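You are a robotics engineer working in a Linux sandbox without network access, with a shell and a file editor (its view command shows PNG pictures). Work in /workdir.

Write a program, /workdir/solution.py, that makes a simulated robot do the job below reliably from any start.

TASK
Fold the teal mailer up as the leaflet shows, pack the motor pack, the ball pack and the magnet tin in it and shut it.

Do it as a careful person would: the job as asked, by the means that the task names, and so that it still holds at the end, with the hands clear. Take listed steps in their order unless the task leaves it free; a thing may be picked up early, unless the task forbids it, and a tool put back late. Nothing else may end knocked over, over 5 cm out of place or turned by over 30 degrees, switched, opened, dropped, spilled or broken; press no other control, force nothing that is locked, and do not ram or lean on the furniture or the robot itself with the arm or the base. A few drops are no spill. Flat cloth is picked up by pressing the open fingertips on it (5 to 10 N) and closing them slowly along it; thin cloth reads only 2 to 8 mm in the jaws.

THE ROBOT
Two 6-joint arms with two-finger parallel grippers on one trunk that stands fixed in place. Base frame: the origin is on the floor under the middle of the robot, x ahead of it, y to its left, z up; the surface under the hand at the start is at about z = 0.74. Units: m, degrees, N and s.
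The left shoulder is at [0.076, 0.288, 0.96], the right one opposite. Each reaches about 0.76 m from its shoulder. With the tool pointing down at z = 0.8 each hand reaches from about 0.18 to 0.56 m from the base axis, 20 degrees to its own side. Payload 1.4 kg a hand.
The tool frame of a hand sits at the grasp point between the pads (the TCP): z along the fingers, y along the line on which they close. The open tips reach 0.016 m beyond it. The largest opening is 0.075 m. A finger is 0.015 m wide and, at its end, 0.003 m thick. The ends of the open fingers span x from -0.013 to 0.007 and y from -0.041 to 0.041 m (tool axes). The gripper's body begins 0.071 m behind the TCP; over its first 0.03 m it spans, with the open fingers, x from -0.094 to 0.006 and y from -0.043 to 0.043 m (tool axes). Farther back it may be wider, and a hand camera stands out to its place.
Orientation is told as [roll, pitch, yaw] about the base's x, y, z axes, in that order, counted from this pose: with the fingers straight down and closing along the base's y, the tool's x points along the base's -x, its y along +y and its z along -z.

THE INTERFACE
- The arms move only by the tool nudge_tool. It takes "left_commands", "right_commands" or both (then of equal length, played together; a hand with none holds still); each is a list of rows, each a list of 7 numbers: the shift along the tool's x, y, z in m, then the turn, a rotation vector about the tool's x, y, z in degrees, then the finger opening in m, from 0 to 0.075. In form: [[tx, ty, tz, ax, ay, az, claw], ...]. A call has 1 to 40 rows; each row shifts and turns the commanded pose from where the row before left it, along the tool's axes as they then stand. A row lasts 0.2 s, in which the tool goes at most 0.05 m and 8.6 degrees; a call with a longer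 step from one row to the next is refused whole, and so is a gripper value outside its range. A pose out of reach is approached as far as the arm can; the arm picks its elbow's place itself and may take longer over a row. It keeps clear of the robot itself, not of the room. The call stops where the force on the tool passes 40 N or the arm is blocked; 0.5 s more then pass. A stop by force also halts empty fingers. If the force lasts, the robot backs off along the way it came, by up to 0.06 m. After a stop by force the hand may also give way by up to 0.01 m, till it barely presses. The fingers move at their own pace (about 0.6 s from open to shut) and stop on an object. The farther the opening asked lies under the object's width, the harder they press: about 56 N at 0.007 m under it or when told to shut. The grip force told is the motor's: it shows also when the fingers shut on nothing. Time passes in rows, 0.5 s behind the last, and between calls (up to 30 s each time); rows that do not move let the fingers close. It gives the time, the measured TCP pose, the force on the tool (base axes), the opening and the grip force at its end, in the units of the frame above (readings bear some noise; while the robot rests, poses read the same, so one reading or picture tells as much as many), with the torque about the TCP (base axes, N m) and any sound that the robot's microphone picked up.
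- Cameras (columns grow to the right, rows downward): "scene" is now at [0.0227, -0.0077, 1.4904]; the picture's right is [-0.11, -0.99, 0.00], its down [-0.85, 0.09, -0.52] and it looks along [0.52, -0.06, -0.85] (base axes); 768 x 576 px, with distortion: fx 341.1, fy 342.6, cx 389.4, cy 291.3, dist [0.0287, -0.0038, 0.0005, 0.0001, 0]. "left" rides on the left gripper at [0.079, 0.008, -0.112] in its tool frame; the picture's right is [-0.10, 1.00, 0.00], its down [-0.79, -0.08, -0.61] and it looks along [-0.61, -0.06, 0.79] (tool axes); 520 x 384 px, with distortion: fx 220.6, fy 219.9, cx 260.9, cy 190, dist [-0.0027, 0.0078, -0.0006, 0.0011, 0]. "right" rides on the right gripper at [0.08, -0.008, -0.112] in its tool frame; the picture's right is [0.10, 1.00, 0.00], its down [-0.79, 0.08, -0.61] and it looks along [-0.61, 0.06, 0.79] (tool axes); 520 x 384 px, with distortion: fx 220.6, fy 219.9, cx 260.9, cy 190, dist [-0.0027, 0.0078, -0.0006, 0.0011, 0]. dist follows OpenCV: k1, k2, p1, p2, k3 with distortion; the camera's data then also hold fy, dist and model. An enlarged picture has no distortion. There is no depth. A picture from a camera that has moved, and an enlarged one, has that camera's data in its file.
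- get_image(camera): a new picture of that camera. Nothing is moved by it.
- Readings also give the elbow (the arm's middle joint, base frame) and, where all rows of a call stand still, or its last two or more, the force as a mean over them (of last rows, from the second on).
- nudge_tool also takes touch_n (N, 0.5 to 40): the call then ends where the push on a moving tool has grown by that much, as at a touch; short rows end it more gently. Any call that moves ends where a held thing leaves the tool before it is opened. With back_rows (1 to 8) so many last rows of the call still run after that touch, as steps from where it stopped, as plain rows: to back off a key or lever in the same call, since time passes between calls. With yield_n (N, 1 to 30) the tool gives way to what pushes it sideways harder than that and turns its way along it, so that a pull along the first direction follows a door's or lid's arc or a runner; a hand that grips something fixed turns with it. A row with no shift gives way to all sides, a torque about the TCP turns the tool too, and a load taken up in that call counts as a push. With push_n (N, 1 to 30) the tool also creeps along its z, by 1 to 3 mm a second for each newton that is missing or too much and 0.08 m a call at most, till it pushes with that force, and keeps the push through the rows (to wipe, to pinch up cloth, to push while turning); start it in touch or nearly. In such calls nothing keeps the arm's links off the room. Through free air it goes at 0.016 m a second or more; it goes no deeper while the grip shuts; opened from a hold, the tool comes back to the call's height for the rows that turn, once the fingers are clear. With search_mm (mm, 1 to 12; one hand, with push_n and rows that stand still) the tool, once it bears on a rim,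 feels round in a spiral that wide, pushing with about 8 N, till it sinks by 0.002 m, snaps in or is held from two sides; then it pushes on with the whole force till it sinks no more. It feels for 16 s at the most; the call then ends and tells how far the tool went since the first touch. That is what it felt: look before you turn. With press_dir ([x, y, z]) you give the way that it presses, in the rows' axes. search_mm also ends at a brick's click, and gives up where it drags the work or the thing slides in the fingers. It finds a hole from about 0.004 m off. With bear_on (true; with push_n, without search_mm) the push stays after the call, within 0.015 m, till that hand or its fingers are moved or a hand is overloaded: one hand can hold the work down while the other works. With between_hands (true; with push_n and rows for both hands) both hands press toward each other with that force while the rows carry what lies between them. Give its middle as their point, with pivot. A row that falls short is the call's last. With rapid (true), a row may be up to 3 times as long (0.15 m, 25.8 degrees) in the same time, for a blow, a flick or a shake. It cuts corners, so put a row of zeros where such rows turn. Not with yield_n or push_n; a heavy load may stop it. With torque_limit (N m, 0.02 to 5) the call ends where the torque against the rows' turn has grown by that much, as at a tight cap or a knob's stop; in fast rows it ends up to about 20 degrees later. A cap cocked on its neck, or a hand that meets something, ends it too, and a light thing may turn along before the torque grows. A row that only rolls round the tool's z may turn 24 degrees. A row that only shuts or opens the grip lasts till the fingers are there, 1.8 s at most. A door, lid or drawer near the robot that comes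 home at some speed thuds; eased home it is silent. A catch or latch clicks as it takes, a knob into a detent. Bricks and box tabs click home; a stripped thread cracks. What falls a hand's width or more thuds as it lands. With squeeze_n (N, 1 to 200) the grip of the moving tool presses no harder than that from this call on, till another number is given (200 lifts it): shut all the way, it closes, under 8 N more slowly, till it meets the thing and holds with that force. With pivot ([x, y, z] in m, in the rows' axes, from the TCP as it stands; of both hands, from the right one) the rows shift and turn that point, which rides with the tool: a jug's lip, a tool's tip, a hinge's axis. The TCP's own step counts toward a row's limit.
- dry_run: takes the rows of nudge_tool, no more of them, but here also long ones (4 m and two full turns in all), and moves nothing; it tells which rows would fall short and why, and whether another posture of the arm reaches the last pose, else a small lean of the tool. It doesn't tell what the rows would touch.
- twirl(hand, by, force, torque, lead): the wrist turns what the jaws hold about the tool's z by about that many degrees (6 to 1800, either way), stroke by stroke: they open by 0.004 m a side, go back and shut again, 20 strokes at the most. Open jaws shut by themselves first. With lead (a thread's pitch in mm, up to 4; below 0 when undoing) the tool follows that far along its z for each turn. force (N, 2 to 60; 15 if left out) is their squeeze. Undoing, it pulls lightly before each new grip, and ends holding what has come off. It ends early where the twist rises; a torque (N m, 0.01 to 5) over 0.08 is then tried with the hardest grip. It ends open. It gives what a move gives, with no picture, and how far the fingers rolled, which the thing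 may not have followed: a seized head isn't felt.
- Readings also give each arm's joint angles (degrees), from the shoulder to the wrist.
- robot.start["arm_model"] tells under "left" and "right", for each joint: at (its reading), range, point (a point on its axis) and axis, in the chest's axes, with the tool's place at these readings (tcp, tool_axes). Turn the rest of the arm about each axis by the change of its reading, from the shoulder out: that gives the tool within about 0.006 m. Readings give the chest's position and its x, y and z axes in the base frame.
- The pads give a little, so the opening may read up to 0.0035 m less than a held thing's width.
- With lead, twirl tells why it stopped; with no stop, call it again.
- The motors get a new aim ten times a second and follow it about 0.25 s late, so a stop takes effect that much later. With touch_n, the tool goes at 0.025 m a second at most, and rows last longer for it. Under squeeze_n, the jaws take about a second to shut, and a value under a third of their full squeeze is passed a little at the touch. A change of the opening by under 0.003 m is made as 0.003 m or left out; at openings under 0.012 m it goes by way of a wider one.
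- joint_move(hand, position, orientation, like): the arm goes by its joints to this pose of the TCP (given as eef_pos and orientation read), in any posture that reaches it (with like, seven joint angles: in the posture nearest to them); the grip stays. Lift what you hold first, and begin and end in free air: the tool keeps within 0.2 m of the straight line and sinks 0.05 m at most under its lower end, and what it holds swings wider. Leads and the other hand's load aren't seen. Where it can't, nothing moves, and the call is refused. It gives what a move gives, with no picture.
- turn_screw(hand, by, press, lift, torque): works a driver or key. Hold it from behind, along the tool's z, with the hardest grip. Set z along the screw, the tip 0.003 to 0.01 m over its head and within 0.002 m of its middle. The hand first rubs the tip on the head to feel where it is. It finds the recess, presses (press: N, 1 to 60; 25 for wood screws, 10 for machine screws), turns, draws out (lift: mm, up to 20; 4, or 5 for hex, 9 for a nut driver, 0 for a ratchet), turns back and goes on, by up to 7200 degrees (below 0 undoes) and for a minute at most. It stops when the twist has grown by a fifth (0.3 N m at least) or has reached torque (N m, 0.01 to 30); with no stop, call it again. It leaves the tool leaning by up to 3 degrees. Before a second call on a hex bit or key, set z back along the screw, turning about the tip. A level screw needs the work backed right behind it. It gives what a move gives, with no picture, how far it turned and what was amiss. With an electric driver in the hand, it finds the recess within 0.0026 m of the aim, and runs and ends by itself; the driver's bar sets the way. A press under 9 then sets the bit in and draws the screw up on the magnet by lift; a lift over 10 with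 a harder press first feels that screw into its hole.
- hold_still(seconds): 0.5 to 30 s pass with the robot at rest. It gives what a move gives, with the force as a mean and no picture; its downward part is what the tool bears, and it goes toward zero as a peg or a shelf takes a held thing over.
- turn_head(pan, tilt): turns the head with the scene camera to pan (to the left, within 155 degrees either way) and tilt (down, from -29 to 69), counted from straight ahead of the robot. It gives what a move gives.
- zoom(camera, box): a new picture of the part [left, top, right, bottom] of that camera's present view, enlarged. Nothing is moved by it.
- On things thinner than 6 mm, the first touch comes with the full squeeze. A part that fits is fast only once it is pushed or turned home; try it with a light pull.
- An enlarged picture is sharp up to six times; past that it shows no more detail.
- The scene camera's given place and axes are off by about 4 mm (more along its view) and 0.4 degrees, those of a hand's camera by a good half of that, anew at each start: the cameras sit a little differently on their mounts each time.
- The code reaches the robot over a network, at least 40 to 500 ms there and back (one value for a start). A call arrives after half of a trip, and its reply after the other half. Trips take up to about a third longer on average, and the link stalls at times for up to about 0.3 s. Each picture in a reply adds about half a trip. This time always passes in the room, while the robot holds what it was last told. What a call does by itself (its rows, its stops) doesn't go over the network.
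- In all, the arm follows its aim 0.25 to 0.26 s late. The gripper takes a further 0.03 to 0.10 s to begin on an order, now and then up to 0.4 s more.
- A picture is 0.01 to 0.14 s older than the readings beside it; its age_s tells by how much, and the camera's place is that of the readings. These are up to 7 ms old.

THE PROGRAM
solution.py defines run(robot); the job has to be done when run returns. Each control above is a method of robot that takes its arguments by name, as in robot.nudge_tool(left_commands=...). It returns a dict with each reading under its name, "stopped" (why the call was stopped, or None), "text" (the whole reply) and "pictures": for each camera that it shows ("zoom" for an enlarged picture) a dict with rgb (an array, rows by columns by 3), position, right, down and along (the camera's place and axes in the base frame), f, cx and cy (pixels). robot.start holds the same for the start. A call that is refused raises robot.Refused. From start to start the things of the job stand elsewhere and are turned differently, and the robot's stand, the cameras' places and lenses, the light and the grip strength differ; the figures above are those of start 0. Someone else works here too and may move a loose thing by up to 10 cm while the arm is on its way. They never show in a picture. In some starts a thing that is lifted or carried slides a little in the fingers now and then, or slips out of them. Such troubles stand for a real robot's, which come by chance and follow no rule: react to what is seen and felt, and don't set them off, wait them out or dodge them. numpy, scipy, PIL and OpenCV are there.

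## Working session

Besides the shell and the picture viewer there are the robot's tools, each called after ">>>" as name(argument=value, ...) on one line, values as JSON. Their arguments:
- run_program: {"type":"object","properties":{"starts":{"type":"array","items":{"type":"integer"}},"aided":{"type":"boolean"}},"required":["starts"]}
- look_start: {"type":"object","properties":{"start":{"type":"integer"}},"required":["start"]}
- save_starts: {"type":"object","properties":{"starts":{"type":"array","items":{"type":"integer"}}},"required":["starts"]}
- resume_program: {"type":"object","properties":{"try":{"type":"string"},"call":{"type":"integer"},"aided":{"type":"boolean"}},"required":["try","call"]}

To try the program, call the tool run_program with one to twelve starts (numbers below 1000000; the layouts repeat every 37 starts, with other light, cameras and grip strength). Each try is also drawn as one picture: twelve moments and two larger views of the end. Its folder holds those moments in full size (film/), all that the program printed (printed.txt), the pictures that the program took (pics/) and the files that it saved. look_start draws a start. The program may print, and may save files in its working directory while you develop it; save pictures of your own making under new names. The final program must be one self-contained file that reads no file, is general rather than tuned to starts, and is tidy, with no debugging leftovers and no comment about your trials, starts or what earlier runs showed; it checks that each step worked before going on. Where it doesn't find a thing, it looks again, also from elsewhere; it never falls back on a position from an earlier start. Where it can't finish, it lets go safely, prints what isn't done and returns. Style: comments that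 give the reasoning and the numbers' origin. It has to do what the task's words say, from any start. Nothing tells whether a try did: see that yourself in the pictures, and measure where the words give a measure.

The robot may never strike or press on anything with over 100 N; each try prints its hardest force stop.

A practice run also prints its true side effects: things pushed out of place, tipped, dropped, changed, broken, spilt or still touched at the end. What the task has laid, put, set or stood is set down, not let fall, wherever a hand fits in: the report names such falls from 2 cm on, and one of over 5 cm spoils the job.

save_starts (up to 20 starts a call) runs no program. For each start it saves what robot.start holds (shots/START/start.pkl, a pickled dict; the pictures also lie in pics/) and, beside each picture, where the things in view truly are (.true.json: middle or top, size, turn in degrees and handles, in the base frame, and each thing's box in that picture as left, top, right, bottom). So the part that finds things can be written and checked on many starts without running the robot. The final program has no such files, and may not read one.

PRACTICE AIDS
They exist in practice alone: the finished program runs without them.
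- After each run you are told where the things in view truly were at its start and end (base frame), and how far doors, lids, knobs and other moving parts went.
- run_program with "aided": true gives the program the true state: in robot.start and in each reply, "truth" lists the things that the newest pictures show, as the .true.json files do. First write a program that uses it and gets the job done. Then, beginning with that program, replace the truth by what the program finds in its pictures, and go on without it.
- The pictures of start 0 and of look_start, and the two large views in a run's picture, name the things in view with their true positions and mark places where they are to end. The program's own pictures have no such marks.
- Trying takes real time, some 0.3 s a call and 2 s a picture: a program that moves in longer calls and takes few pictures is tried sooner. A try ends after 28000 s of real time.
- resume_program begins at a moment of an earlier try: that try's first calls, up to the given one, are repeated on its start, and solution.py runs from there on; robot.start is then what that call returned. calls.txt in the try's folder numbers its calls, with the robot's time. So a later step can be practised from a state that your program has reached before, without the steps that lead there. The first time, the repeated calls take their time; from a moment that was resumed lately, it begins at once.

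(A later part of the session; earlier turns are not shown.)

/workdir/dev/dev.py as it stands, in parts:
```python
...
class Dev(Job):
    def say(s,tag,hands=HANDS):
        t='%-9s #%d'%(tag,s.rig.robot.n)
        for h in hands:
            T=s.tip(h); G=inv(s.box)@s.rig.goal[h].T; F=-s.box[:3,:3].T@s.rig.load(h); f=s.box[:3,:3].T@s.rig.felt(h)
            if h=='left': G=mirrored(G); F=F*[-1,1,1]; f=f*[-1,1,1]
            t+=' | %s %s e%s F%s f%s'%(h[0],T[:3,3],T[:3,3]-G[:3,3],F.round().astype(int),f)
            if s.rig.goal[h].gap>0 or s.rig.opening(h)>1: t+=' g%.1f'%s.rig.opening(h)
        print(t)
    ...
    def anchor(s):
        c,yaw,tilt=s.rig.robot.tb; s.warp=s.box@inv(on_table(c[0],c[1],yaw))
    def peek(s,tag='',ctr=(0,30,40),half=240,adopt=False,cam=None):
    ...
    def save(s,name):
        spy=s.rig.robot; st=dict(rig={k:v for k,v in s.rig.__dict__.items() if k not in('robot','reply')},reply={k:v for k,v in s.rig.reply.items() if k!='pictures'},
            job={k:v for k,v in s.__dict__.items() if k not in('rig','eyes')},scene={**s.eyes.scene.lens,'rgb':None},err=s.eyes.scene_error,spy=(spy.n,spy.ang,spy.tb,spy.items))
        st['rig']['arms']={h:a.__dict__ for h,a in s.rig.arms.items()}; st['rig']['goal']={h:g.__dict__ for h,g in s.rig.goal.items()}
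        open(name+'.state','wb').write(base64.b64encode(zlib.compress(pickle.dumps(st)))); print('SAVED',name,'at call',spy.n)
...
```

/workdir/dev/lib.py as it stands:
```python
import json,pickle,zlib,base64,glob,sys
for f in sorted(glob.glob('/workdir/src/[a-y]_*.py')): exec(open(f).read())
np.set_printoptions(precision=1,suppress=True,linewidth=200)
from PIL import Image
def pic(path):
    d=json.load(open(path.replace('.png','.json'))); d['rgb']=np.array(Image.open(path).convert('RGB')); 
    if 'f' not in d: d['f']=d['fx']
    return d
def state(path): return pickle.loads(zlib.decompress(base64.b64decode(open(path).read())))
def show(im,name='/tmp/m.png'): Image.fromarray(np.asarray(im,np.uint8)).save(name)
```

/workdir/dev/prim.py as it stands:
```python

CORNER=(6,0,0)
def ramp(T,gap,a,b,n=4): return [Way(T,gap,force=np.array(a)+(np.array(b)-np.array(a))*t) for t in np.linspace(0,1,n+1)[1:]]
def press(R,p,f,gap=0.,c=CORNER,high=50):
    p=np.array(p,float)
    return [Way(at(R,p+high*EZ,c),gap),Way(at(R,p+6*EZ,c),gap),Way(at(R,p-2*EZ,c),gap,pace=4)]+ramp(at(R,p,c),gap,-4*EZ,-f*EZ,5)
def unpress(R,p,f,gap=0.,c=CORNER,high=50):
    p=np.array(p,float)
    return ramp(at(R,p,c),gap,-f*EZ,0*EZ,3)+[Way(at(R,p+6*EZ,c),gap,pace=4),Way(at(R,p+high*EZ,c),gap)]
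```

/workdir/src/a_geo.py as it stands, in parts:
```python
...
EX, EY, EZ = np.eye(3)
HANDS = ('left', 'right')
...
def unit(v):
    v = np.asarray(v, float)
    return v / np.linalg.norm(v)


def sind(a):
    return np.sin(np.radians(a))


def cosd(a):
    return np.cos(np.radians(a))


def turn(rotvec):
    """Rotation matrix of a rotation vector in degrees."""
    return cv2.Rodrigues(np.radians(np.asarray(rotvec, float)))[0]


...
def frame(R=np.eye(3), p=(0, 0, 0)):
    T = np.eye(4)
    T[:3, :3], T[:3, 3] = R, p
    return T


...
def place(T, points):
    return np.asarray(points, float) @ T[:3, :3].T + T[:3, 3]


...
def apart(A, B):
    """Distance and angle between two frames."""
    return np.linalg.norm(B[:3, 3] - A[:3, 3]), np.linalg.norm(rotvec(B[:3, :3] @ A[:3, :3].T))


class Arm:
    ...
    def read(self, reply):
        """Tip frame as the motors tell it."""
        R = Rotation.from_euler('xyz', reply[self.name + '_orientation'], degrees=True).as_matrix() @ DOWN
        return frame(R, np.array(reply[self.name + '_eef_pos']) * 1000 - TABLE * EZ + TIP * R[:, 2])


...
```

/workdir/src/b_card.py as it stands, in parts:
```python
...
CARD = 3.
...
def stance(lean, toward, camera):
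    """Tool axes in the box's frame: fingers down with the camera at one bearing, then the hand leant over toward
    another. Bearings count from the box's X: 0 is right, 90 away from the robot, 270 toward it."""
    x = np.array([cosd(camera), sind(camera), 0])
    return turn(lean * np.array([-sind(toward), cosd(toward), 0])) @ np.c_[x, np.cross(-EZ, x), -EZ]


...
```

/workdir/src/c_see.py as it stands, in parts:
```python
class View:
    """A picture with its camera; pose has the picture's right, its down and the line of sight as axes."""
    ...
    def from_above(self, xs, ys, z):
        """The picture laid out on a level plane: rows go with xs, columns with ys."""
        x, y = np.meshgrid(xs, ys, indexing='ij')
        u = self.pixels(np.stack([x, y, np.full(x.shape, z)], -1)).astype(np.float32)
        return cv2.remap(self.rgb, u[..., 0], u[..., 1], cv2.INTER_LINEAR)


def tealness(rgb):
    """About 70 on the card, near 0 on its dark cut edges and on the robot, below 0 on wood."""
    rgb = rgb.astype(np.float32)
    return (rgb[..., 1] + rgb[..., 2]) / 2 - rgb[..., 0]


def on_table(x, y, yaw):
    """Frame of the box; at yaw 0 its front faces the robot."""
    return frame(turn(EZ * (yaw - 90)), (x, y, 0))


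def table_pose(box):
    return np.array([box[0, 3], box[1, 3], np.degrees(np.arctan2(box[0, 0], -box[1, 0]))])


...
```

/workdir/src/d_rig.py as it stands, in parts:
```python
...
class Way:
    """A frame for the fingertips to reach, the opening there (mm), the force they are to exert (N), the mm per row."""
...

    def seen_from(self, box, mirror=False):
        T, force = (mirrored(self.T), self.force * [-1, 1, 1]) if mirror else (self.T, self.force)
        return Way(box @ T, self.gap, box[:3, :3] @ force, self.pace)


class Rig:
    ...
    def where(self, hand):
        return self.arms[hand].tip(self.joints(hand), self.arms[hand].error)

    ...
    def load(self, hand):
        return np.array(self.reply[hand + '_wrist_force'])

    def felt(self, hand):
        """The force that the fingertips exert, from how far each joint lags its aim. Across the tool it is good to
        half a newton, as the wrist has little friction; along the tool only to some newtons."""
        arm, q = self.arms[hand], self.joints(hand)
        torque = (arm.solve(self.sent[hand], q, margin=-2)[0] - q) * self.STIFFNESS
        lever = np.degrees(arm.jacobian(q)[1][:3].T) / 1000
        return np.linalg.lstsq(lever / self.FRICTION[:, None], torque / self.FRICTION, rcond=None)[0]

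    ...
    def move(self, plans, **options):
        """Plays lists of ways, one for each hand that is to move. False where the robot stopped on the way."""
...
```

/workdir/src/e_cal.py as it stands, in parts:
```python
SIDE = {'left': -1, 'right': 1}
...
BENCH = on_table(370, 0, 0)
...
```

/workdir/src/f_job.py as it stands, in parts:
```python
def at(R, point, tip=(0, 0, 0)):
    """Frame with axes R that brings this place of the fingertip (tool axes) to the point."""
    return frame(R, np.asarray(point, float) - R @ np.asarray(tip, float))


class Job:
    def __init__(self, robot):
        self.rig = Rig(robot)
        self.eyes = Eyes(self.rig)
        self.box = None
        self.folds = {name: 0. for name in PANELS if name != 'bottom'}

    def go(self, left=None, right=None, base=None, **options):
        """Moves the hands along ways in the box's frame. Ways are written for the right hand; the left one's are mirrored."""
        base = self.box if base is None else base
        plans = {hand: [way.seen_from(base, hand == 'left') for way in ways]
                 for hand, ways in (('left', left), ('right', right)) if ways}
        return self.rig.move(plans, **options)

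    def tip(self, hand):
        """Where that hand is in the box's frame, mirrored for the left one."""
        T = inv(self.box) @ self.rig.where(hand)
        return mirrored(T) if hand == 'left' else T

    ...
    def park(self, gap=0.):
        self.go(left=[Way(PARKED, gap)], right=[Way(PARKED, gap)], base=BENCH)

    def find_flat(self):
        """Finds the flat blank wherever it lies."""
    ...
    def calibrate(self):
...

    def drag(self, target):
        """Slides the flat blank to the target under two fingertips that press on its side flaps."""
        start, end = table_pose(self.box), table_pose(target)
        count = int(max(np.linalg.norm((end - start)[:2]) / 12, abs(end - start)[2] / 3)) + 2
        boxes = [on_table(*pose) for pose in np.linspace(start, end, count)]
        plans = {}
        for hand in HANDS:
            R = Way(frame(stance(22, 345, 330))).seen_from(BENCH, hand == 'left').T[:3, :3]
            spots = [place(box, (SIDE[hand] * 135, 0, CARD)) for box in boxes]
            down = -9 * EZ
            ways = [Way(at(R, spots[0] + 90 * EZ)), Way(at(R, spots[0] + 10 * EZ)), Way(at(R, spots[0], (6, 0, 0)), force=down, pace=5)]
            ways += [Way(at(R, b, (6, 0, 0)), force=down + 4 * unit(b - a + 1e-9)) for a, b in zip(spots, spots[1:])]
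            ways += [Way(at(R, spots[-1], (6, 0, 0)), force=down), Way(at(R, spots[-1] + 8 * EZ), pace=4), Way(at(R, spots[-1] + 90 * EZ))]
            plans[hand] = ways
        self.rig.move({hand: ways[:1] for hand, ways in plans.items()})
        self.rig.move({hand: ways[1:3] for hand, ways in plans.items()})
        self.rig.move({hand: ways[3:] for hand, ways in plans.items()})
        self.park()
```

>>> resume_program(try="021_start4", call=47, aided=true)

```text
start 4: the program ran to its end; ended at 298 s after 45 calls; force stops 0; side effects: mailer is still touched; picture: runs/032_start4/film.png
truly, at the start (base frame, m): teal mailer middle [0.412, -0.024, 0.741], turned -104.0 degrees; motor pack middle [0.461, 0.246, 0.749], turned 147.0 degrees; teal mailer inside top [0.416, -0.025, 0.743], turned -104.0 degrees; ball pack middle [0.581, 0.216, 0.748], turned -151.0 degrees; magnet tin middle [0.507, -0.452, 0.748], turned -129.0 degrees; teal mailer right front ear middle [0.302, -0.119, 0.741], turned to -0.0 degrees (shut 90.0, open 0.0); teal mailer right outer wall middle [0.381, -0.15, 0.741], turned to -0.0 degrees (shut 90.0, open 0.0); teal mailer right wall top middle [0.373, -0.184, 0.741], turned to 0.0 degrees (shut 90.0, open 0.0); teal mailer right inner wall middle [0.365, -0.217, 0.741], turned to 0.0 degrees (shut 90.0, open 0.0); teal mailer left front ear middle [0.359, 0.111, 0.741], turned to -0.0 degrees (shut 90.0, open 0.0); teal mailer front wall middle [0.33, -0.004, 0.741], turned to 0.0 degrees (shut 90.0, open 0.0); teal mailer right back ear middle [0.466, -0.159, 0.741], turned to 0.0 degrees (shut 90.0, open 0.0); teal mailer left outer wall middle [0.443, 0.102, 0.741], turned to -0.0 degrees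 (shut 90.0, open 0.0); teal mailer back wall middle [0.495, -0.044, 0.741], turned to -0.0 degrees (shut 90.0, open 0.0); teal mailer left wall top middle [0.452, 0.136, 0.741], turned to 0.0 degrees (shut 90.0, open 0.0); teal mailer left inner wall middle [0.46, 0.169, 0.741], turned to 0.0 degrees (shut 90.0, open 0.0)
truly, at the end (base frame, m): teal mailer middle [0.395, -0.003, 0.741], turned -91.0 degrees; motor pack middle [0.461, 0.246, 0.749], turned 147.0 degrees; teal mailer inside top [0.399, -0.003, 0.743], turned -91.0 degrees; magnet tin middle [0.507, -0.452, 0.748], turned -129.0 degrees; teal mailer left outer wall middle [0.397, 0.127, 0.742], turned to 0.1 degrees (shut 90.0, open 0.0); teal mailer left back ear middle [0.481, 0.114, 0.742], turned to 0.1 degrees (shut 90.0, open 0.0); teal mailer front wall middle [0.332, -0.002, 0.771], turned to 73.6 degrees (shut 90.0, open 0.0); teal mailer back wall middle [0.481, -0.005, 0.742], turned to 0.0 degrees (shut 90.0, open 0.0); teal mailer left front ear middle [0.335, 0.117, 0.77], turned to 0.1 degrees (shut 90.0, open 0.0); teal mailer left wall top middle [0.398, 0.162, 0.742], turned to 0.4 degrees (shut 90.0, open 0.0); teal mailer right front ear middle [0.331, -0.121, 0.77], turned to 0.0 degrees (shut 90.0, open 0.0); teal mailer left inner wall middle [0.399, 0.196, 0.742], turned to -0.0 degrees (shut 90.0, open 0.0); teal mailer left lid wing middle [0.567, 0.104, 0.742], turned to 0.0 degrees (shut 90.0, open 0.0); teal mailer lid middle [0.565, -0.006, 0.742], turned to -0.0 degrees (shut 90.0, open 0.0); teal mailer right outer wall middle [0.393, -0.133, 0.742], turned to -0.0 degrees (shut 90.0, open 0.0); teal mailer right back ear middle [0.477, -0.123, 0.742], turned to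 0.0 degrees (shut 90.0, open 0.0)
truly, parts that move: teal mailer right front ear turns from 90 (shut) to 0 (open) degrees: -0 at the start, -0 to -0 on the way, 0 at the end; teal mailer right outer wall turns from 90 (shut) to 0 (open) degrees: -0 at the start, -0 to 0.1 on the way, -0 at the end; teal mailer right wall top turns from 90 (shut) to 0 (open) degrees: 0 at the start, 0 to 0.4 on the way, 0.3 at the end; teal mailer right inner wall turns from 90 (shut) to 0 (open) degrees: 0 at the start, 0 to 0 on the way, -0 at the end; teal mailer left front ear turns from 90 (shut) to 0 (open) degrees: -0 at the start, -0 to 0.1 on the way, 0.1 at the end; teal mailer front wall turns from 90 (shut) to 0 (open) degrees: 0 at the start, -0.1 to 124.5 on the way, 73.6 at the end; teal mailer right back ear turns from 90 (shut) to 0 (open) degrees: 0 at the start, 0 to 0.1 on the way, 0 at the end; teal mailer left outer wall turns from 90 (shut) to 0 (open) degrees: -0 at the start, -0 to 0.1 on the way, 0.1 at the end
  ~rest box d=[0.6 1.8 1.4] tilt 0 F 36 LT 0
0         #56 | r [ 16.7 -26.7  53.2] e[-0.3  9.2  3. ] F[-3  7 -1] f[-1.3  4.7 -5.7]
  ~ box d=[0.9 2.  1. ] tilt 0 F 118 LT 0
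90.0
  ~rest box d=[0.9 2.  1. ] tilt 0 F 60 LT 0
5         #62 | r [ 15.2 -22.8  55. ] e[-1.8 13.1  4.8] F[ 1  3 -1] f[-1.3  3.8 -5.3]
  ~ box d=[ 0.  0. -0.] tilt 0 F 123 LT 0
106.2
  ~rest box d=[ 0.  0. -0.] tilt 0 F 72 LT 0
10        #68 | r [ 15.8 -21.4  55.1] e[-1.3 14.4  4.9] F[-1  2 -1] f[-1.3  3.2 -5.3]
  ~ box d=[ 0.  0. -0.] tilt 0 F 124 LT 0
127.3
  ~rest box d=[ 0.  0. -0.] tilt 0 F 74 LT 0
20        #74 | r [ 15.7 -21.3  55.5] e[-1.4 14.6  5.3] F[ 1  2 -2] f[-1.6  3.5 -6.1]
  ~ box d=[ 0.  0. -0.] tilt 0 F 124
158.5
  ~rest box d=[ 0.  0. -0.] tilt 0 F 74
30        #80 | r [ 16.2 -21.3  55.5] e[-0.8 14.5  5.3] F[ 1  3 -1] f[-2.4  3.7 -7.1]
  ~ box d=[ 0.  0. -0.] tilt 0 F 124
199.6
  ~rest box d=[ 0.  0. -0.] tilt 0 F 74
60        #87 | r [ 16.1 -21.1  55.8] e[-1.  14.8  5.6] F[ 1  1 -1] f[-2.5  3.9 -7.4]
  ~ box d=[ 0.  0. -0.] tilt 0 F 124
271.5
  ~rest box d=[ 0.  0. -0.] tilt 0 F 74
  ~later box d=[ 0.  0. -0.] tilt 0 F 74
```

```bash
cd /workdir
python3 - <<'E'
s=open('src/f_job.py').read()
i=s.index("    def drag(self, target):")
s=s[:i]+'''    def drag(self, target):
        """Slides the flat blank to the target under two fingertips that press on its side flaps."""
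        start, end = table_pose(self.box), table_pose(target)
        count = int(max(np.linalg.norm((end - start)[:2]) / 12, abs(end - start)[2] / 3)) + 2
        boxes = [on_table(*pose) for pose in np.linspace(start, end, count)]
        axes = {hand: Way(frame(stance(22, 345, 330))).seen_from(BENCH, hand == 'left').T[:3, :3] for hand in HANDS}
        spots = {hand: [place(box, (SIDE[hand] * 135, 0, CARD)) for box in boxes] for hand in HANDS}
        down = -10 * EZ
        self.rig.move({hand: [Way(at(axes[hand], spots[hand][0] + 90 * EZ))] for hand in HANDS})
        self.rig.move({hand: pressing(at(axes[hand], spots[hand][0], CORNER), 10) for hand in HANDS})
        aims = {hand: self.rig.where(hand)[:3, 3] + spots[hand][-1] - spots[hand][0] for hand in HANDS}
        self.rig.move({hand: [Way(at(axes[hand], b, CORNER), force=down + 4 * unit(b - a + 1e-9))
                              for a, b in zip(spots[hand], spots[hand][1:])] for hand in HANDS})
        for _ in range(2):   # the soft wrists trail; the tips stick to the card and so tell what is missing
            lags = {hand: (aims[hand] - self.rig.where(hand)[:3, 3]) * [1, 1, 0] for hand in HANDS}
            if 2 < max(map(np.linalg.norm, lags.values())) < 30:
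                self.rig.move({hand: [self.rig.goal[hand].shifted(lags[hand], pace=5)] for hand in HANDS})
        self.rig.move({hand: lifting(at(axes[hand], spots[hand][-1], CORNER), 10, high=90) for hand in HANDS})
        self.park()
'''
s=s.replace('''class Job:''','''CORNER = np.array([6., 0, 0])   # of the fingertip, on the camera's side: it is lowest when the hand leans that way


def ramp(T, gap, first, last, rows=4):
    """Ways that stay at T while the force changes."""
    return [Way(T, gap, force) for force in np.linspace(first, last, rows + 1)[1:]]


def pressing(T, force, gap=0., high=50):
    """Down onto T. The tips touch before the force grows, or the soft wrist would swing them aside."""
    return [Way(frame(p=z * EZ) @ T, gap, pace=pace) for z, pace in ((high, 35), (6, 20), (-2, 4))] + ramp(T, gap, -4 * EZ, -force * EZ, 5)


def lifting(T, force, gap=0., high=50):
    return ramp(T, gap, -force * EZ, 0 * EZ, 3) + [Way(frame(p=z * EZ) @ T, gap, pace=pace) for z, pace in ((6, 4), (high, 35))]


class Job:''')
open('src/f_job.py','w').write(s)
s=open('src/d_rig.py').read()
s=s.replace('''    def seen_from(''','''    def shifted(self, by, pace=35.):
        return Way(frame(p=by) @ self.T, self.gap, self.force, pace)

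    def seen_from(''')
open('src/d_rig.py','w').write(s)
E
echo > dev/prim.py
cat > dev/x1.py <<'E'
def main(s):
    print(s.calibrate()); s.anchor(); print('blank',table_pose(s.box),'true',s.rig.robot.tb)
    target=on_table(360 if s.box[0,3]<370 else 385,0,0)
    for i in range(2):
        s.drag(target); print(s.find_flat(),table_pose(s.box)); s.peek()
        if apart(s.box,target)[0]<8 and apart(s.box,target)[1]<2: break
    s.save('flat')
E
./mk x1
python3 - <<'E'
exec(open('dev/lib.py').read())
for k in range(20):
    st=pickle.load(open(f'shots/{k}/start.pkl','rb')); v=View(st['pictures']['scene'])
    xs=np.arange(100,420,2.); out=[]
    for y in (-250,-150,0,150,250):
        im=v.from_above(xs,np.arange(y-10,y+10,2.),0).astype(float); t=tealness(im).mean(1); w=np.where(np.abs(t)>30)[0]; out.append(int(xs[w[0]]) if len(w) else 0)
    t=json.load(open(f'shots/{k}/pics/000_scene.true.json'))['things']; m=[x for x in t if x['name']=='teal mailer']
    print(k,out,m and (m[0]['centre'][:2],m[0]['yaw']+90))
E
```

```text
0 [310, 304, 302, 304, 302] ([0.476, -0.097], -20.0)
1 [296, 308, 294, 294, 294] ([0.441, -0.081], -37.0)
2 [202, 200, 202, 202, 200] ([0.329, 0.126], 13.0)
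3 [254, 256, 254, 254, 254] ([0.462, -0.077], -28.0)
4 [310, 340, 310, 316, 310] ([0.412, -0.024], -14.0)
5 [200, 206, 200, 200, 200] ([0.346, -0.131], -26.0)
6 [208, 208, 210, 208, 208] ([0.361, -0.106], 7.0)
7 [192, 190, 192, 190, 190] ([0.319, -0.038], 25.0)
8 [252, 252, 252, 250, 396] ([0.471, -0.128], 29.0)
9 [256, 254, 256, 254, 254] ([0.421, -0.079], -42.0)
10 [300, 296, 296, 298, 296] ([0.465, -0.09], 21.0)
11 [306, 302, 302, 304, 304] ([0.454, -0.161], -7.0)
12 [204, 206, 200, 204, 204] ([0.35, -0.079], 30.0)
13 [302, 296, 296, 296, 296] ([0.477, 0.069], 39.0)
14 [310, 302, 304, 308, 306] ([0.439, -0.084], 8.0)
15 [186, 188, 200, 188, 188] ([0.318, -0.01], 13.0)
16 [248, 248, 248, 248, 248] ([0.42, 0.022], 15.0)
17 [260, 258, 258, 256, 256] ([0.436, 0.021], -11.0)
18 [254, 254, 254, 256, 254] ([0.463, 0.04], -29.0)
19 [198, 200, 200, 200, 202] ([0.336, -0.001], 12.0)
```

>>> run_program(starts=[19], aided=true)

```text
start 19: the program ran to its end; ended at 66 s after 53 calls; force stops 0; side effects: none; picture: runs/033_start19/film.png
truly, at the start (base frame, m): teal mailer middle [0.336, -0.001, 0.741], turned -78.0 degrees; motor pack middle [0.279, 0.287, 0.749], turned -99.0 degrees; teal mailer inside top [0.34, 0.0, 0.743], turned -78.0 degrees; ball pack middle [0.417, 0.238, 0.748], turned 21.0 degrees; magnet tin middle [0.353, -0.45, 0.748], turned -162.0 degrees; teal mailer right outer wall middle [0.363, -0.128, 0.741], turned to -0.0 degrees (shut 90.0, open 0.0); teal mailer right front ear middle [0.278, -0.135, 0.741], turned to -0.0 degrees (shut 90.0, open 0.0); teal mailer right wall top middle [0.37, -0.162, 0.741], turned to 0.0 degrees (shut 90.0, open 0.0); teal mailer right inner wall middle [0.377, -0.196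, 0.741], turned to 0.0 degrees (shut 90.0, open 0.0); teal mailer front wall middle [0.252, -0.019, 0.741], turned to 0.0 degrees (shut 90.0, open 0.0); teal mailer right back ear middle [0.443, -0.1, 0.741], turned to 0.0 degrees (shut 90.0, open 0.0); teal mailer back wall middle [0.419, 0.017, 0.741], turned to -0.0 degrees (shut 90.0, open 0.0); teal mailer left outer wall middle [0.308, 0.126, 0.741], turned to -0.0 degrees (shut 90.0, open 0.0); teal mailer left wall top middle [0.301, 0.16, 0.741], turned to 0.0 degrees (shut 90.0, open 0.0); teal mailer left inner wall middle [0.294, 0.194, 0.741], turned to 0.0 degrees (shut 90.0, open 0.0); teal mailer left front ear middle [0.229, 0.097, 0.741], turned to -0.0 degrees (shut 90.0, open 0.0)
truly, at the end (base frame, m): teal mailer middle [0.355, 0.006, 0.742], turned -88.0 degrees; motor pack middle [0.279, 0.287, 0.749], turned -99.0 degrees; teal mailer inside top [0.359, 0.006, 0.743], turned -88.0 degrees; ball pack middle [0.432, 0.24, 0.748], turned 18.0 degrees; magnet tin middle [0.353, -0.45, 0.748], turned -162.0 degrees; teal mailer left inner wall middle [0.349, 0.205, 0.742], turned to 0.2 degrees (shut 90.0, open 0.0); teal mailer right inner wall middle [0.362, -0.193, 0.742], turned to -0.0 degrees (shut 90.0, open 0.0); teal mailer left wall top middle [0.35, 0.171, 0.742], turned to 0.4 degrees (shut 90.0, open 0.0); teal mailer right wall top middle [0.361, -0.159, 0.742], turned to 0.4 degrees (shut 90.0, open 0.0); teal mailer left outer wall middle [0.351, 0.136, 0.741], turned to -0.0 degrees (shut 90.0, open 0.0); teal mailer right outer wall middle [0.36, -0.124, 0.741], turned to -0.0 degrees (shut 90.0, open 0.0); teal mailer right front ear middle [0.275, -0.115, 0.742], turned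 to 0.0 degrees (shut 90.0, open 0.0); teal mailer left front ear middle [0.267, 0.122, 0.742], turned to 0.0 degrees (shut 90.0, open 0.0); teal mailer left back ear middle [0.435, 0.127, 0.742], turned to 0.1 degrees (shut 90.0, open 0.0); teal mailer right back ear middle [0.443, -0.11, 0.742], turned to 0.0 degrees (shut 90.0, open 0.0); teal mailer left lid wing middle [0.521, 0.122, 0.742], turned to 0.0 degrees (shut 90.0, open 0.0)
truly, parts that move: teal mailer right outer wall turns from 90 (shut) to 0 (open) degrees: -0 at the start, -0 to -0 on the way, -0 at the end; teal mailer right front ear turns from 90 (shut) to 0 (open) degrees: -0 at the start, -0 to -0 on the way, 0 at the end; teal mailer right wall top turns from 90 (shut) to 0 (open) degrees: 0 at the start, 0 to 0.4 on the way, 0.4 at the end; teal mailer right inner wall turns from 90 (shut) to 0 (open) degrees: 0 at the start, 0 to 0 on the way, -0 at the end; teal mailer front wall turns from 90 (shut) to 0 (open) degrees: 0 at the start, 0 to 0.1 on the way, 0.1 at the end; teal mailer right back ear turns from 90 (shut) to 0 (open) degrees: 0 at the start, 0 to 0 on the way, 0 at the end; teal mailer back wall turns from 90 (shut) to 0 (open) degrees: -0 at the start, -0 to -0 on the way, 0 at the end; teal mailer left outer wall turns from 90 (shut) to 0 (open) degrees: -0 at the start, -0 to -0 on the way, -0 at the end
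[0.3 1.6 3.7 3.  1.3 4.1 2.5 2.1 3.6 3.  3.6 3.7 2.3 4.  3.4]
blank [337.3  -7.2  11.2] true (array([336.,  -1., 741.]), 12.0, 0)
True [349.9  -0.8   4.9]
  ~ box d=[ 0.5 -0.5  0.3] tilt 0 
True [356.9  -0.4   1. ]
  ~ box d=[ 0.1 -0.5  0.2] tilt 0 
SAVED flat at call 53
```

```bash
cd /workdir && cat > dev/x5.py <<'E'
def main(s):
    RH=stance(30,0,0); ph=(40,25,3); TH=at(RH,ph,CORNER)
    X=25
    def pt(a,r=63,z=-1.5,x=X): return np.array([x,-54-r*cosd(a)+z*sind(a),1.5+r*sind(a)+z*cosd(a)])
    pk=lambda t='':s.peek(t,half=150,ctr=(0,-60,20),adopt=t=='rest')
    s.go(left=[Way(frame(p=120*EZ)@TH,40)],right=[Way(at(stance(35,0,0),(X,-125,120)))])
    s.go(left=pressing(TH,18,40))
    for lean,side,H in ((8,35,6),(8,35,8),(0,35,8),(15,35,8),(8,20,8),(8,0,8)):
        R=turn(EX*lean)@stance(side,0,0); sg=np.sign(R[1,1]); C=(6,sg*1.9,0)
        print('--',lean,side,H)
        T=at(R,pt(0),C); L=frame(p=-5*EY)@T
        s.go(right=[Way(frame(p=z*EZ)@L,pace=p) for z,p in ((40,35),(5,20),(-1.5,3))]); s.say('land %s'%place(s.tip('right'),C),['right'])
        s.go(left=ramp(TH,40,-18*EZ,(0,-H/2,-18)),right=ramp(frame(p=-.5*EZ)@T,0,0*EY,H*EY)); s.say('pre %s'%place(s.tip('right'),C),['right'])
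        s.go(right=[Way(at(R,pt(a),C),force=H*EY+min(a/3,4.5)*EZ) for a in (1,2,4,6,9,12)]); s.say('12',['right']); pk()
        s.go(left=ramp(TH,40,(0,-H/2,-18),-18*EZ),right=[Way(at(R,pt(a),C),force=H*a/12*EY) for a in (9,6,3)]+[Way(frame(p=(0,-10,40))@T)]); pk('rest')
E
./mk x5 runs/033_start19/flat.state
```

```text
(no output)
```

>>> resume_program(try="033_start19", call=53, aided=true)

```text
start 19: the program ran to its end; ended at 114 s after 38 calls; force stops 1, the hardest at 40 N; side effects: mailer is still touched; picture: runs/034_start19/film.png
truly, at the start (base frame, m): teal mailer middle [0.336, -0.001, 0.741], turned -78.0 degrees; motor pack middle [0.279, 0.287, 0.749], turned -99.0 degrees; teal mailer inside top [0.34, 0.0, 0.743], turned -78.0 degrees; ball pack middle [0.417, 0.238, 0.748], turned 21.0 degrees; magnet tin middle [0.353, -0.45, 0.748], turned -162.0 degrees; teal mailer right outer wall middle [0.363, -0.128, 0.741], turned to -0.0 degrees (shut 90.0, open 0.0); teal mailer right front ear middle [0.278, -0.135, 0.741], turned to -0.0 degrees (shut 90.0, open 0.0); teal mailer right wall top middle [0.37, -0.162, 0.741], turned to 0.0 degrees (shut 90.0, open 0.0); teal mailer right inner wall middle [0.377, -0.196, 0.741], turned to 0.0 degrees (shut 90.0, open 0.0); teal mailer front wall middle [0.252, -0.019, 0.741], turned to 0.0 degrees (shut 90.0, open 0.0); teal mailer right back ear middle [0.443, -0.1, 0.741], turned to 0.0 degrees (shut 90.0, open 0.0); teal mailer back wall middle [0.419, 0.017, 0.741], turned to -0.0 degrees (shut 90.0, open 0.0); teal mailer left outer wall middle [0.308, 0.126, 0.741], turned to -0.0 degrees (shut 90.0, open 0.0); teal mailer left wall top middle [0.301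, 0.16, 0.741], turned to 0.0 degrees (shut 90.0, open 0.0); teal mailer left inner wall middle [0.294, 0.194, 0.741], turned to 0.0 degrees (shut 90.0, open 0.0); teal mailer left front ear middle [0.229, 0.097, 0.741], turned to -0.0 degrees (shut 90.0, open 0.0)
truly, at the end (base frame, m): teal mailer middle [0.359, 0.005, 0.741], turned -87.0 degrees; motor pack middle [0.279, 0.287, 0.749], turned -99.0 degrees; teal mailer inside top [0.363, 0.005, 0.743], turned -87.0 degrees; ball pack middle [0.432, 0.24, 0.748], turned 18.0 degrees; teal mailer front wall middle [0.274, 0.001, 0.742], turned to 0.0 degrees (shut 90.0, open 0.0); teal mailer back wall middle [0.445, 0.009, 0.741], turned to 0.0 degrees (shut 90.0, open 0.0); teal mailer left outer wall middle [0.353, 0.135, 0.742], turned to 0.2 degrees (shut 90.0, open 0.0); teal mailer left back ear middle [0.437, 0.128, 0.742], turned to 0.3 degrees (shut 90.0, open 0.0); teal mailer right front ear middle [0.281, -0.118, 0.742], turned to 0.1 degrees (shut 90.0, open 0.0); teal mailer left wall top middle [0.351, 0.169, 0.742], turned to 0.3 degrees (shut 90.0, open 0.0); teal mailer left front ear middle [0.269, 0.119, 0.742], turned to 0.0 degrees (shut 90.0, open 0.0); teal mailer lid middle [0.528, 0.013, 0.742], turned to -0.0 degrees (shut 90.0, open 0.0); teal mailer left inner wall middle [0.349, 0.204, 0.742], turned to 0.1 degrees (shut 90.0, open 0.0); teal mailer left lid wing middle [0.523, 0.123, 0.742], turned to 0.0 degrees (shut 90.0, open 0.0); teal mailer right back ear middle [0.449, -0.11, 0.742], turned to 0.0 degrees (shut 90.0, open 0.0); teal mailer right outer wall middle [0.366, -0.125, 0.742], turned to 0.0 degrees (shut 90.0, open 0.0)
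truly, parts that move: teal mailer right outer wall turns from 90 (shut) to 0 (open) degrees: -0 at the start, -0 to 0.2 on the way, 0 at the end; teal mailer right front ear turns from 90 (shut) to 0 (open) degrees: -0 at the start, -0 to 0.1 on the way, 0.1 at the end; teal mailer right wall top turns from 90 (shut) to 0 (open) degrees: 0 at the start, 0 to 0.4 on the way, 0.4 at the end; teal mailer right inner wall turns from 90 (shut) to 0 (open) degrees: 0 at the start, 0 to 0 on the way, -0 at the end; teal mailer front wall turns from 90 (shut) to 0 (open) degrees: 0 at the start, 0 to 11.7 on the way, 0 at the end; teal mailer right back ear turns from 90 (shut) to 0 (open) degrees: 0 at the start, 0 to 0 on the way, 0 at the end; teal mailer back wall turns from 90 (shut) to 0 (open) degrees: -0 at the start, -0 to -0 on the way, 0 at the end; teal mailer left outer wall turns from 90 (shut) to 0 (open) degrees: -0 at the start, -0 to 0.3 on the way, 0.2 at the end
 9.9 -20.1]
12        #58 | r [ 10.1 -95.7  28.4] e[-10.   22.6  12.1] F[1 0 4] f[-3.2  2.4 -4.2]
  ~ box d=[0.1 0.5 0.2] tilt 0 
  ~rest box d=[0.1 0.5 0.2] tilt 0 
-- 8 35 8
land [  25.1 -121.9    1. ] #62 | r [  20.2 -124.2    4.1] e[0.1 0.1 2.5] F[ -7   4 -19] f[-11.7   2.8 -20. ]
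pre [  26.3 -117.5    0.8] #63 | r [  21.4 -119.7    4. ] e[ 1.3 -0.4  1.4] F[-10  15 -24] f[-10.2  12.1 -18.5]
12        #64 | r [ 10.7 -94.4  26.2] e[-9.3 23.9 10. ] F[2 1 4] f[ 4.6  0.4 10.2]
  ~ box d=[ 0.  0. -0.] tilt 0 
  ~rest box d=[ 0.  0. -0.] tilt 0 
-- 0 35 8
land [  24.9 -122.5    0.6] #68 | r [  20.  -124.4    4. ] e[-0.1 -0.5  2.1] F[ -5   1 -14] f[ -6.9   0.3 -12.7]
pre [  25.6 -112.5    1. ] #69 | r [  20.7 -114.4    4.4] e[0.6 4.5 1.5] F[-3 10 -5] f[-5.3  7.7 -8.6]
12        #70 | r [  19.8 -112.2   18.6] e[-0.2  5.7  2. ] F[-3  6  4] f[-3.9  7.7 -1.7]
  ~ box d=[ 0.  1. -0.] tilt 0 F 12
  ~rest box d=[ 0.  1. -0.] tilt 0 
-- 15 35 8
   !! 74 right hand out of reach, approached as far as the arm can: row 4 (row 4: the arm would meet the robot's body; short by 0.014 m and 0.0 degrees)
land [  25.2 -122.    20. ] #74 | r [  20.3 -124.7   22.9] e[0. 0. 0.] F[ 0 -1 -1] f[0. 0. 0.]
   !! 75 right hand out of reach, approached as far as the arm can: row 1 (row 1: the arm would meet the robot's body; short by 0.008 m and 1.0 degrees)
pre [  24.4 -116.     9. ] #75 | r [  19.5 -118.8   11.8] e[0. 0. 0.] F[-1  0 -1] f[0. 0. 0.]
12        #76 | r [  8.5 -85.5  34.7] e[-11.6  33.2  18.7] F[0 0 3] f[ 4.8 -3.8  7.3]
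  ~ box d=[ 0.  0. -0.] tilt 0 
  ~rest box d=[ 0.  0. -0.] tilt 0 
-- 8 20 8
land [  25.5 -120.2    0.4] #80 | r [  19.9 -122.4    2.2] e[0.5 1.8 1.9] F[ -5   4 -12] f[-2.3  1.5 -8.4]
   !! 81 stopped in row 4 (left hand): the force on the tool passed its limit at 40 N (the readings are from after the stop); the commanded pose is now the measured one
pre [  25.6 -115.2    1.3] #81 | r [  19.9 -117.3    3.1] e[0. 0. 0.] F[0 0 0] f[0. 0. 0.]
12        #82 | r [  7.8 -89.3  26. ] e[-11.5  28.8  11.1] F[ 1 -1  2] f[ 0.2 -0.   1.7]
  ~ box d=[1.1 2.  1. ] tilt 0 
  ~rest box d=[1.1 2.  1. ] tilt 0 
-- 8 0 8
land [  25.9 -119.5    0.7] #86 | r [  19.9 -121.4    0.4] e[0.9 2.5 2.2] F[-2  2 -5] f[-0.1 -0.2 -4.4]
pre [  26.8 -113.1    1.6] #87 | r [  20.8 -114.9    1.3] e[1.8 4.  2.1] F[-2 11 -4] f[-0.5  7.9 -3.5]
12        #88 | r [  19.2 -106.    15.1] e[ 0.2 11.8  2.2] F[0 0 4] f[-0.4  4.3  4.6]
  ~ box d=[ 0.  0. -0.] tilt 0 
  ~rest box d=[ 0.  0. -0.] tilt 0
```

```bash
cd /workdir && head -5 runs/034_start19/printed.txt
```

```text
-- 8 35 6
land [  25.1 -122.5    1. ] #56 | r [  20.1 -124.9    4.1] e[ 0.1 -0.5  2.5] F[ -8   6 -20] f[-11.6   3.5 -20.3]
pre [  26.6 -118.9    0.7] #57 | r [  21.7 -121.2    3.9] e[ 1.6 -1.8  1.3] F[-11  11 -28] f[-10.9   9.9 -20.1]
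12        #58 | r [ 10.1 -95.7  28.4] e[-10.   22.6  12.1] F[1 0 4] f[-3.2  2.4 -4.2]
  ~ box d=[0.1 0.5 0.2] tilt 0 
```

```bash
cd /workdir && cat > dev/x5.py <<'E'
def main(s):
    RH=stance(30,0,0); ph=(30,25,3); TH=at(RH,ph,CORNER)
    X=25
    def pt(a,r=63,z=-1.5,x=X): return np.array([x,-54-r*cosd(a)+z*sind(a),1.5+r*sind(a)+z*cosd(a)])
    pk=lambda t='':s.peek(t,half=150,ctr=(0,-60,20),adopt=t=='rest')
    s.go(left=[Way(frame(p=120*EZ)@TH,40)],right=[Way(at(stance(35,0,0),(X,-125,120)))])
    s.go(left=pressing(TH,10,40)); s.say('hold',['left'])
    z=place(s.tip('left'),CORNER)[2]+.1*-s.rig.felt('left')[2]; print('z',z)
    TH=frame(s.tip('left')[:3,:3],s.tip('left')[:3,3]+[0,0,.1*-s.rig.felt('left')[2]]); N=19
    s.go(left=ramp(TH,40,-12*EZ,-N*EZ)); s.say('hold',['left'])
    for lean,side,H,top in ((0,35,9,12),(-5,35,9,12),(0,25,9,12),(4,35,9,12),(0,35,11,45)):
        R=turn(EX*lean)@stance(side,0,0); sg=np.sign(R[1,1]); C=(6,sg*1.9,0)
        print('--',lean,side,H)
        T=at(R,pt(0),C); L=frame(p=-5*EY)@T
        s.go(right=[Way(frame(p=z*EZ)@L,pace=p) for z,p in ((40,35),(5,20),(-.5,3))]); s.say('land %s'%place(s.tip('right'),C),['right'])
        s.go(left=ramp(TH,40,-N*EZ,(0,-H/2,-N)),right=ramp(T,0,0*EY,H*EY)+[Way(frame(p=z*EZ)@T,force=H*EY) for z in (.3,.6,.9,1.2,1.5)]); s.say('pre %s'%place(s.tip('right'),C))
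        s.go(right=[Way(at(R,pt(a)+1.2*EZ,C),force=H*EY*(1-max(a-20,0)/80)+min(a/3,4.5)*EZ*(1-max(a-20,0)/25)) for a in (.5,1,2,4,6,9,12,15,18,22,27,33,39,45) if a<=top]); s.say('up',['right']); pk()
        s.go(left=ramp(TH,40,(0,-H/2,-N),-N*EZ),right=[Way(at(R,pt(a*top),C),force=H*a*.7*EY) for a in (.8,.6,.4)]+[Way(frame(p=(0,-15,30))@T)]); pk('rest')
E
./mk x5 runs/033_start19/flat.state
```

```text
(no output)
```

>>> resume_program(try="033_start19", call=53, aided=true)

```text
start 19: the program ran to its end; ended at 114 s after 33 calls; force stops 0; side effects: mailer is still touched; picture: runs/035_start19/film.png
truly, at the start (base frame, m): teal mailer middle [0.336, -0.001, 0.741], turned -78.0 degrees; motor pack middle [0.279, 0.287, 0.749], turned -99.0 degrees; teal mailer inside top [0.34, 0.0, 0.743], turned -78.0 degrees; ball pack middle [0.417, 0.238, 0.748], turned 21.0 degrees; magnet tin middle [0.353, -0.45, 0.748], turned -162.0 degrees; teal mailer right outer wall middle [0.363, -0.128, 0.741], turned to -0.0 degrees (shut 90.0, open 0.0); teal mailer right front ear middle [0.278, -0.135, 0.741], turned to -0.0 degrees (shut 90.0, open 0.0); teal mailer right wall top middle [0.37, -0.162, 0.741], turned to 0.0 degrees (shut 90.0, open 0.0); teal mailer right inner wall middle [0.377, -0.196, 0.741], turned to 0.0 degrees (shut 90.0, open 0.0); teal mailer front wall middle [0.252, -0.019, 0.741], turned to 0.0 degrees (shut 90.0, open 0.0); teal mailer right back ear middle [0.443, -0.1, 0.741], turned to 0.0 degrees (shut 90.0, open 0.0); teal mailer back wall middle [0.419, 0.017, 0.741], turned to -0.0 degrees (shut 90.0, open 0.0); teal mailer left outer wall middle [0.308, 0.126, 0.741], turned to -0.0 degrees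 (shut 90.0, open 0.0); teal mailer left wall top middle [0.301, 0.16, 0.741], turned to 0.0 degrees (shut 90.0, open 0.0); teal mailer left inner wall middle [0.294, 0.194, 0.741], turned to 0.0 degrees (shut 90.0, open 0.0); teal mailer left front ear middle [0.229, 0.097, 0.741], turned to -0.0 degrees (shut 90.0, open 0.0)
truly, at the end (base frame, m): teal mailer middle [0.357, 0.006, 0.741], turned -88.0 degrees; motor pack middle [0.279, 0.287, 0.749], turned -99.0 degrees; teal mailer inside top [0.361, 0.006, 0.743], turned -88.0 degrees; ball pack middle [0.432, 0.24, 0.748], turned 18.0 degrees; magnet tin middle [0.353, -0.45, 0.748], turned -162.0 degrees; teal mailer front wall middle [0.272, 0.002, 0.741], turned to -0.0 degrees (shut 90.0, open 0.0); teal mailer back wall middle [0.443, 0.009, 0.742], turned to 0.0 degrees (shut 90.0, open 0.0); teal mailer left outer wall middle [0.352, 0.136, 0.742], turned to 0.1 degrees (shut 90.0, open 0.0); teal mailer left back ear middle [0.436, 0.128, 0.742], turned to 0.2 degrees (shut 90.0, open 0.0); teal mailer right front ear middle [0.278, -0.116, 0.742], turned to 0.1 degrees (shut 90.0, open 0.0); teal mailer left wall top middle [0.35, 0.171, 0.742], turned to 0.3 degrees (shut 90.0, open 0.0); teal mailer left front ear middle [0.268, 0.121, 0.742], turned to 0.0 degrees (shut 90.0, open 0.0); teal mailer lid middle [0.527, 0.013, 0.742], turned to -0.0 degrees (shut 90.0, open 0.0); teal mailer right back ear middle [0.446, -0.109, 0.742], turned to 0.0 degrees (shut 90.0, open 0.0); teal mailer left lid wing middle [0.522, 0.123, 0.742], turned to 0.0 degrees (shut 90.0, open 0.0); teal mailer right outer wall middle [0.363, -0.124, 0.742], turned to 0.2 degrees (shut 90.0, open 0.0)
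truly, parts that move: teal mailer right outer wall turns from 90 (shut) to 0 (open) degrees: -0 at the start, -0 to 0.2 on the way, 0.2 at the end; teal mailer right front ear turns from 90 (shut) to 0 (open) degrees: -0 at the start, -0 to 0.1 on the way, 0.1 at the end; teal mailer right wall top turns from 90 (shut) to 0 (open) degrees: 0 at the start, 0 to 0.4 on the way, 0.4 at the end; teal mailer right inner wall turns from 90 (shut) to 0 (open) degrees: 0 at the start, 0 to 0 on the way, -0 at the end; teal mailer front wall turns from 90 (shut) to 0 (open) degrees: 0 at the start, 0 to 12.2 on the way, -0 at the end; teal mailer right back ear turns from 90 (shut) to 0 (open) degrees: 0 at the start, 0 to 0 on the way, 0 at the end; teal mailer back wall turns from 90 (shut) to 0 (open) degrees: -0 at the start, -0 to -0 on the way, 0 at the end; teal mailer left outer wall turns from 90 (shut) to 0 (open) degrees: -0 at the start, -0 to 0.2 on the way, 0.1 at the end
hold      #55 | l [26.5 23.7  4.3] e[ 1.7 -1.3 -1.7] F[  0  -2 -10] f[ -0.2   0.  -10.1] g40.0
z 2.329064399318568
hold      #56 | l [28.1 22.3  2.3] e[ 1.6 -1.4 -3. ] F[ -3   3 -21] f[  0.3   0.3 -17.9] g40.0
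-- 0 35 9
land [  25.2 -121.9    0.4] #57 | r [  20.2 -123.8    3.9] e[0.2 0.1 0.9] F[ -6   2 -14] f[-3.6 -0.2 -6.3]
pre [  26.8 -112.3    1.8] #58 | l [29.1 17.8  0.6] e[ 2.6 -5.9 -4.7] F[ -1  -3 -22] f[  1.4  -4.  -15.6] g40.0 | r [  21.8 -114.1    5.2] e[1.7 4.8 0.2] F[-2  7  1] f[-3.1  8.2 -4.2]
up        #59 | r [  21.4 -111.9   18.3] e[1.3 5.9 0.6] F[-3  8  4] f[-2.   7.9  2.3]
  ~ box d=[0.1 0.5 0.2] tilt 0 F 12
  ~rest box d=[0.1 0.5 0.2] tilt 0 
-- -5 35 9
land [  25.2 -122.5    0.7] #63 | r [  20.2 -124.1    4.3] e[ 0.1 -0.5  1.2] F[-2  1 -6] f[-3.9 -0.8 -6.4]
pre [  25.7 -112.8    1.5] #64 | l [29.1 17.6  0.4] e[ 2.7 -6.1 -4.9] F[ -1  -1 -21] f[  1.7  -4.  -15.2] g40.0 | r [  20.8 -114.3    5. ] e[ 0.7  4.3 -0.1] F[-3  8  0] f[-1.1  8.6 -1. ]
up        #65 | r [  20.4 -112.2   18.3] e[0.4 5.3 0.4] F[-1  6  0] f[-0.8  8.1  3.7]
  ~ box d=[ 0.  0. -0.] tilt 0 F 12
  ~rest box d=[ 0.  0. -0.] tilt 0 
-- 0 25 9
land [  25.  -121.7    0.7] #69 | r [  19.6 -123.6    3.2] e[0.  0.3 1.1] F[-2  1 -8] f[-2.   0.1 -4.8]
pre [  25.2 -112.3    1.9] #70 | l [28.7 17.6  0.8] e[ 2.2 -6.1 -4.5] F[ -1  -5 -18] f[  1.1  -4.1 -16.1] g40.0 | r [  19.7 -114.2    4.4] e[0.2 4.7 0.3] F[-1  8 -1] f[-0.4  8.2 -0.6]
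up        #71 | r [  19.4 -111.9   18. ] e[-0.2  5.9  1.2] F[-1  5  4] f[-0.7  8.5  3. ]
  ~ box d=[ 0.  0. -0.] tilt 0 F 12
  ~rest box d=[ 0.  0. -0.] tilt 0 
-- 4 35 9
land [  25.7 -122.5    1.1] #75 | r [  20.8 -124.6    4.4] e[ 0.7 -0.5  1.6] F[ -4   2 -11] f[ -7.5   0.9 -13.9]
pre [  25.7 -112.     2.7] #76 | l [28.9 17.7  0.6] e[ 2.4 -6.  -4.7] F[ -1  -3 -21] f[  1.1  -4.1 -15.7] g40.0 | r [  20.7 -114.1    6. ] e[0.6 5.  1.2] F[0 5 3] f[-3.9  8.7 -6.3]
up        #77 | r [  9.6 -91.   29.5] e[-10.5  27.   11.9] F[2 0 4] f[-2.5  3.5 -2.1]
  ~ box d=[ 0.  1. -0.] tilt 0 
  ~rest box d=[ 0.  1. -0.] tilt 0 
-- 0 35 11
land [  25.  -121.4    0.8] #81 | r [  20.1 -123.3    4.3] e[-0.   0.6  1.3] F[-3  1 -7] f[-4.2  0.  -7.4]
pre [  25.7 -111.8    2.2] #82 | l [28.8 16.8  0.6] e[ 2.3 -6.9 -4.8] F[  1  -3 -21] f[  1.4  -4.8 -15.6] g40.0 | r [  20.8 -113.7    5.6] e[0.7 5.2 0.7] F[0 7 1] f[-3.  10.7 -3.9]
up        #83 | r [ 14.5 -71.2  57.8] e[-5.6 30.3  8.2] F[1 1 2] f[-1.8  0.2 -2.8]
  ~ box d=[ 0.  0. -0.] tilt 0 
  ~rest box d=[ 0.  0. -0.] tilt 0
```

```bash
cd /workdir && head -12 runs/035_start19/printed.txt
```

```text
hold      #55 | l [26.5 23.7  4.3] e[ 1.7 -1.3 -1.7] F[  0  -2 -10] f[ -0.2   0.  -10.1] g40.0
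z 2.329064399318568
hold      #56 | l [28.1 22.3  2.3] e[ 1.6 -1.4 -3. ] F[ -3   3 -21] f[  0.3   0.3 -17.9] g40.0
-- 0 35 9
land [  25.2 -121.9    0.4] #57 | r [  20.2 -123.8    3.9] e[0.2 0.1 0.9] F[ -6   2 -14] f[-3.6 -0.2 -6.3]
pre [  26.8 -112.3    1.8] #58 | l [29.1 17.8  0.6] e[ 2.6 -5.9 -4.7] F[ -1  -3 -22] f[  1.4  -4.  -15.6] g40.0 | r [  21.8 -114.1    5.2] e[1.7 4.8 0.2] F[-2  7  1] f[-3.1  8.2 -4.2]
up        #59 | r [  21.4 -111.9   18.3] e[1.3 5.9 0.6] F[-3  8  4] f[-2.   7.9  2.3]
  ~ box d=[0.1 0.5 0.2] tilt 0 F 12
  ~rest box d=[0.1 0.5 0.2] tilt 0 
-- -5 35 9
land [  25.2 -122.5    0.7] #63 | r [  20.2 -124.1    4.3] e[ 0.1 -0.5  1.2] F[-2  1 -6] f[-3.9 -0.8 -6.4]
pre [  25.7 -112.8    1.5] #64 | l [29.1 17.6  0.4] e[ 2.7 -6.1 -4.9] F[ -1  -1 -21] f[  1.7  -4.  -15.2] g40.0 | r [  20.8 -114.3    5. ] e[ 0.7  4.3 -0.1] F[-3  8  0] f[-1.1  8.6 -1. ]
```

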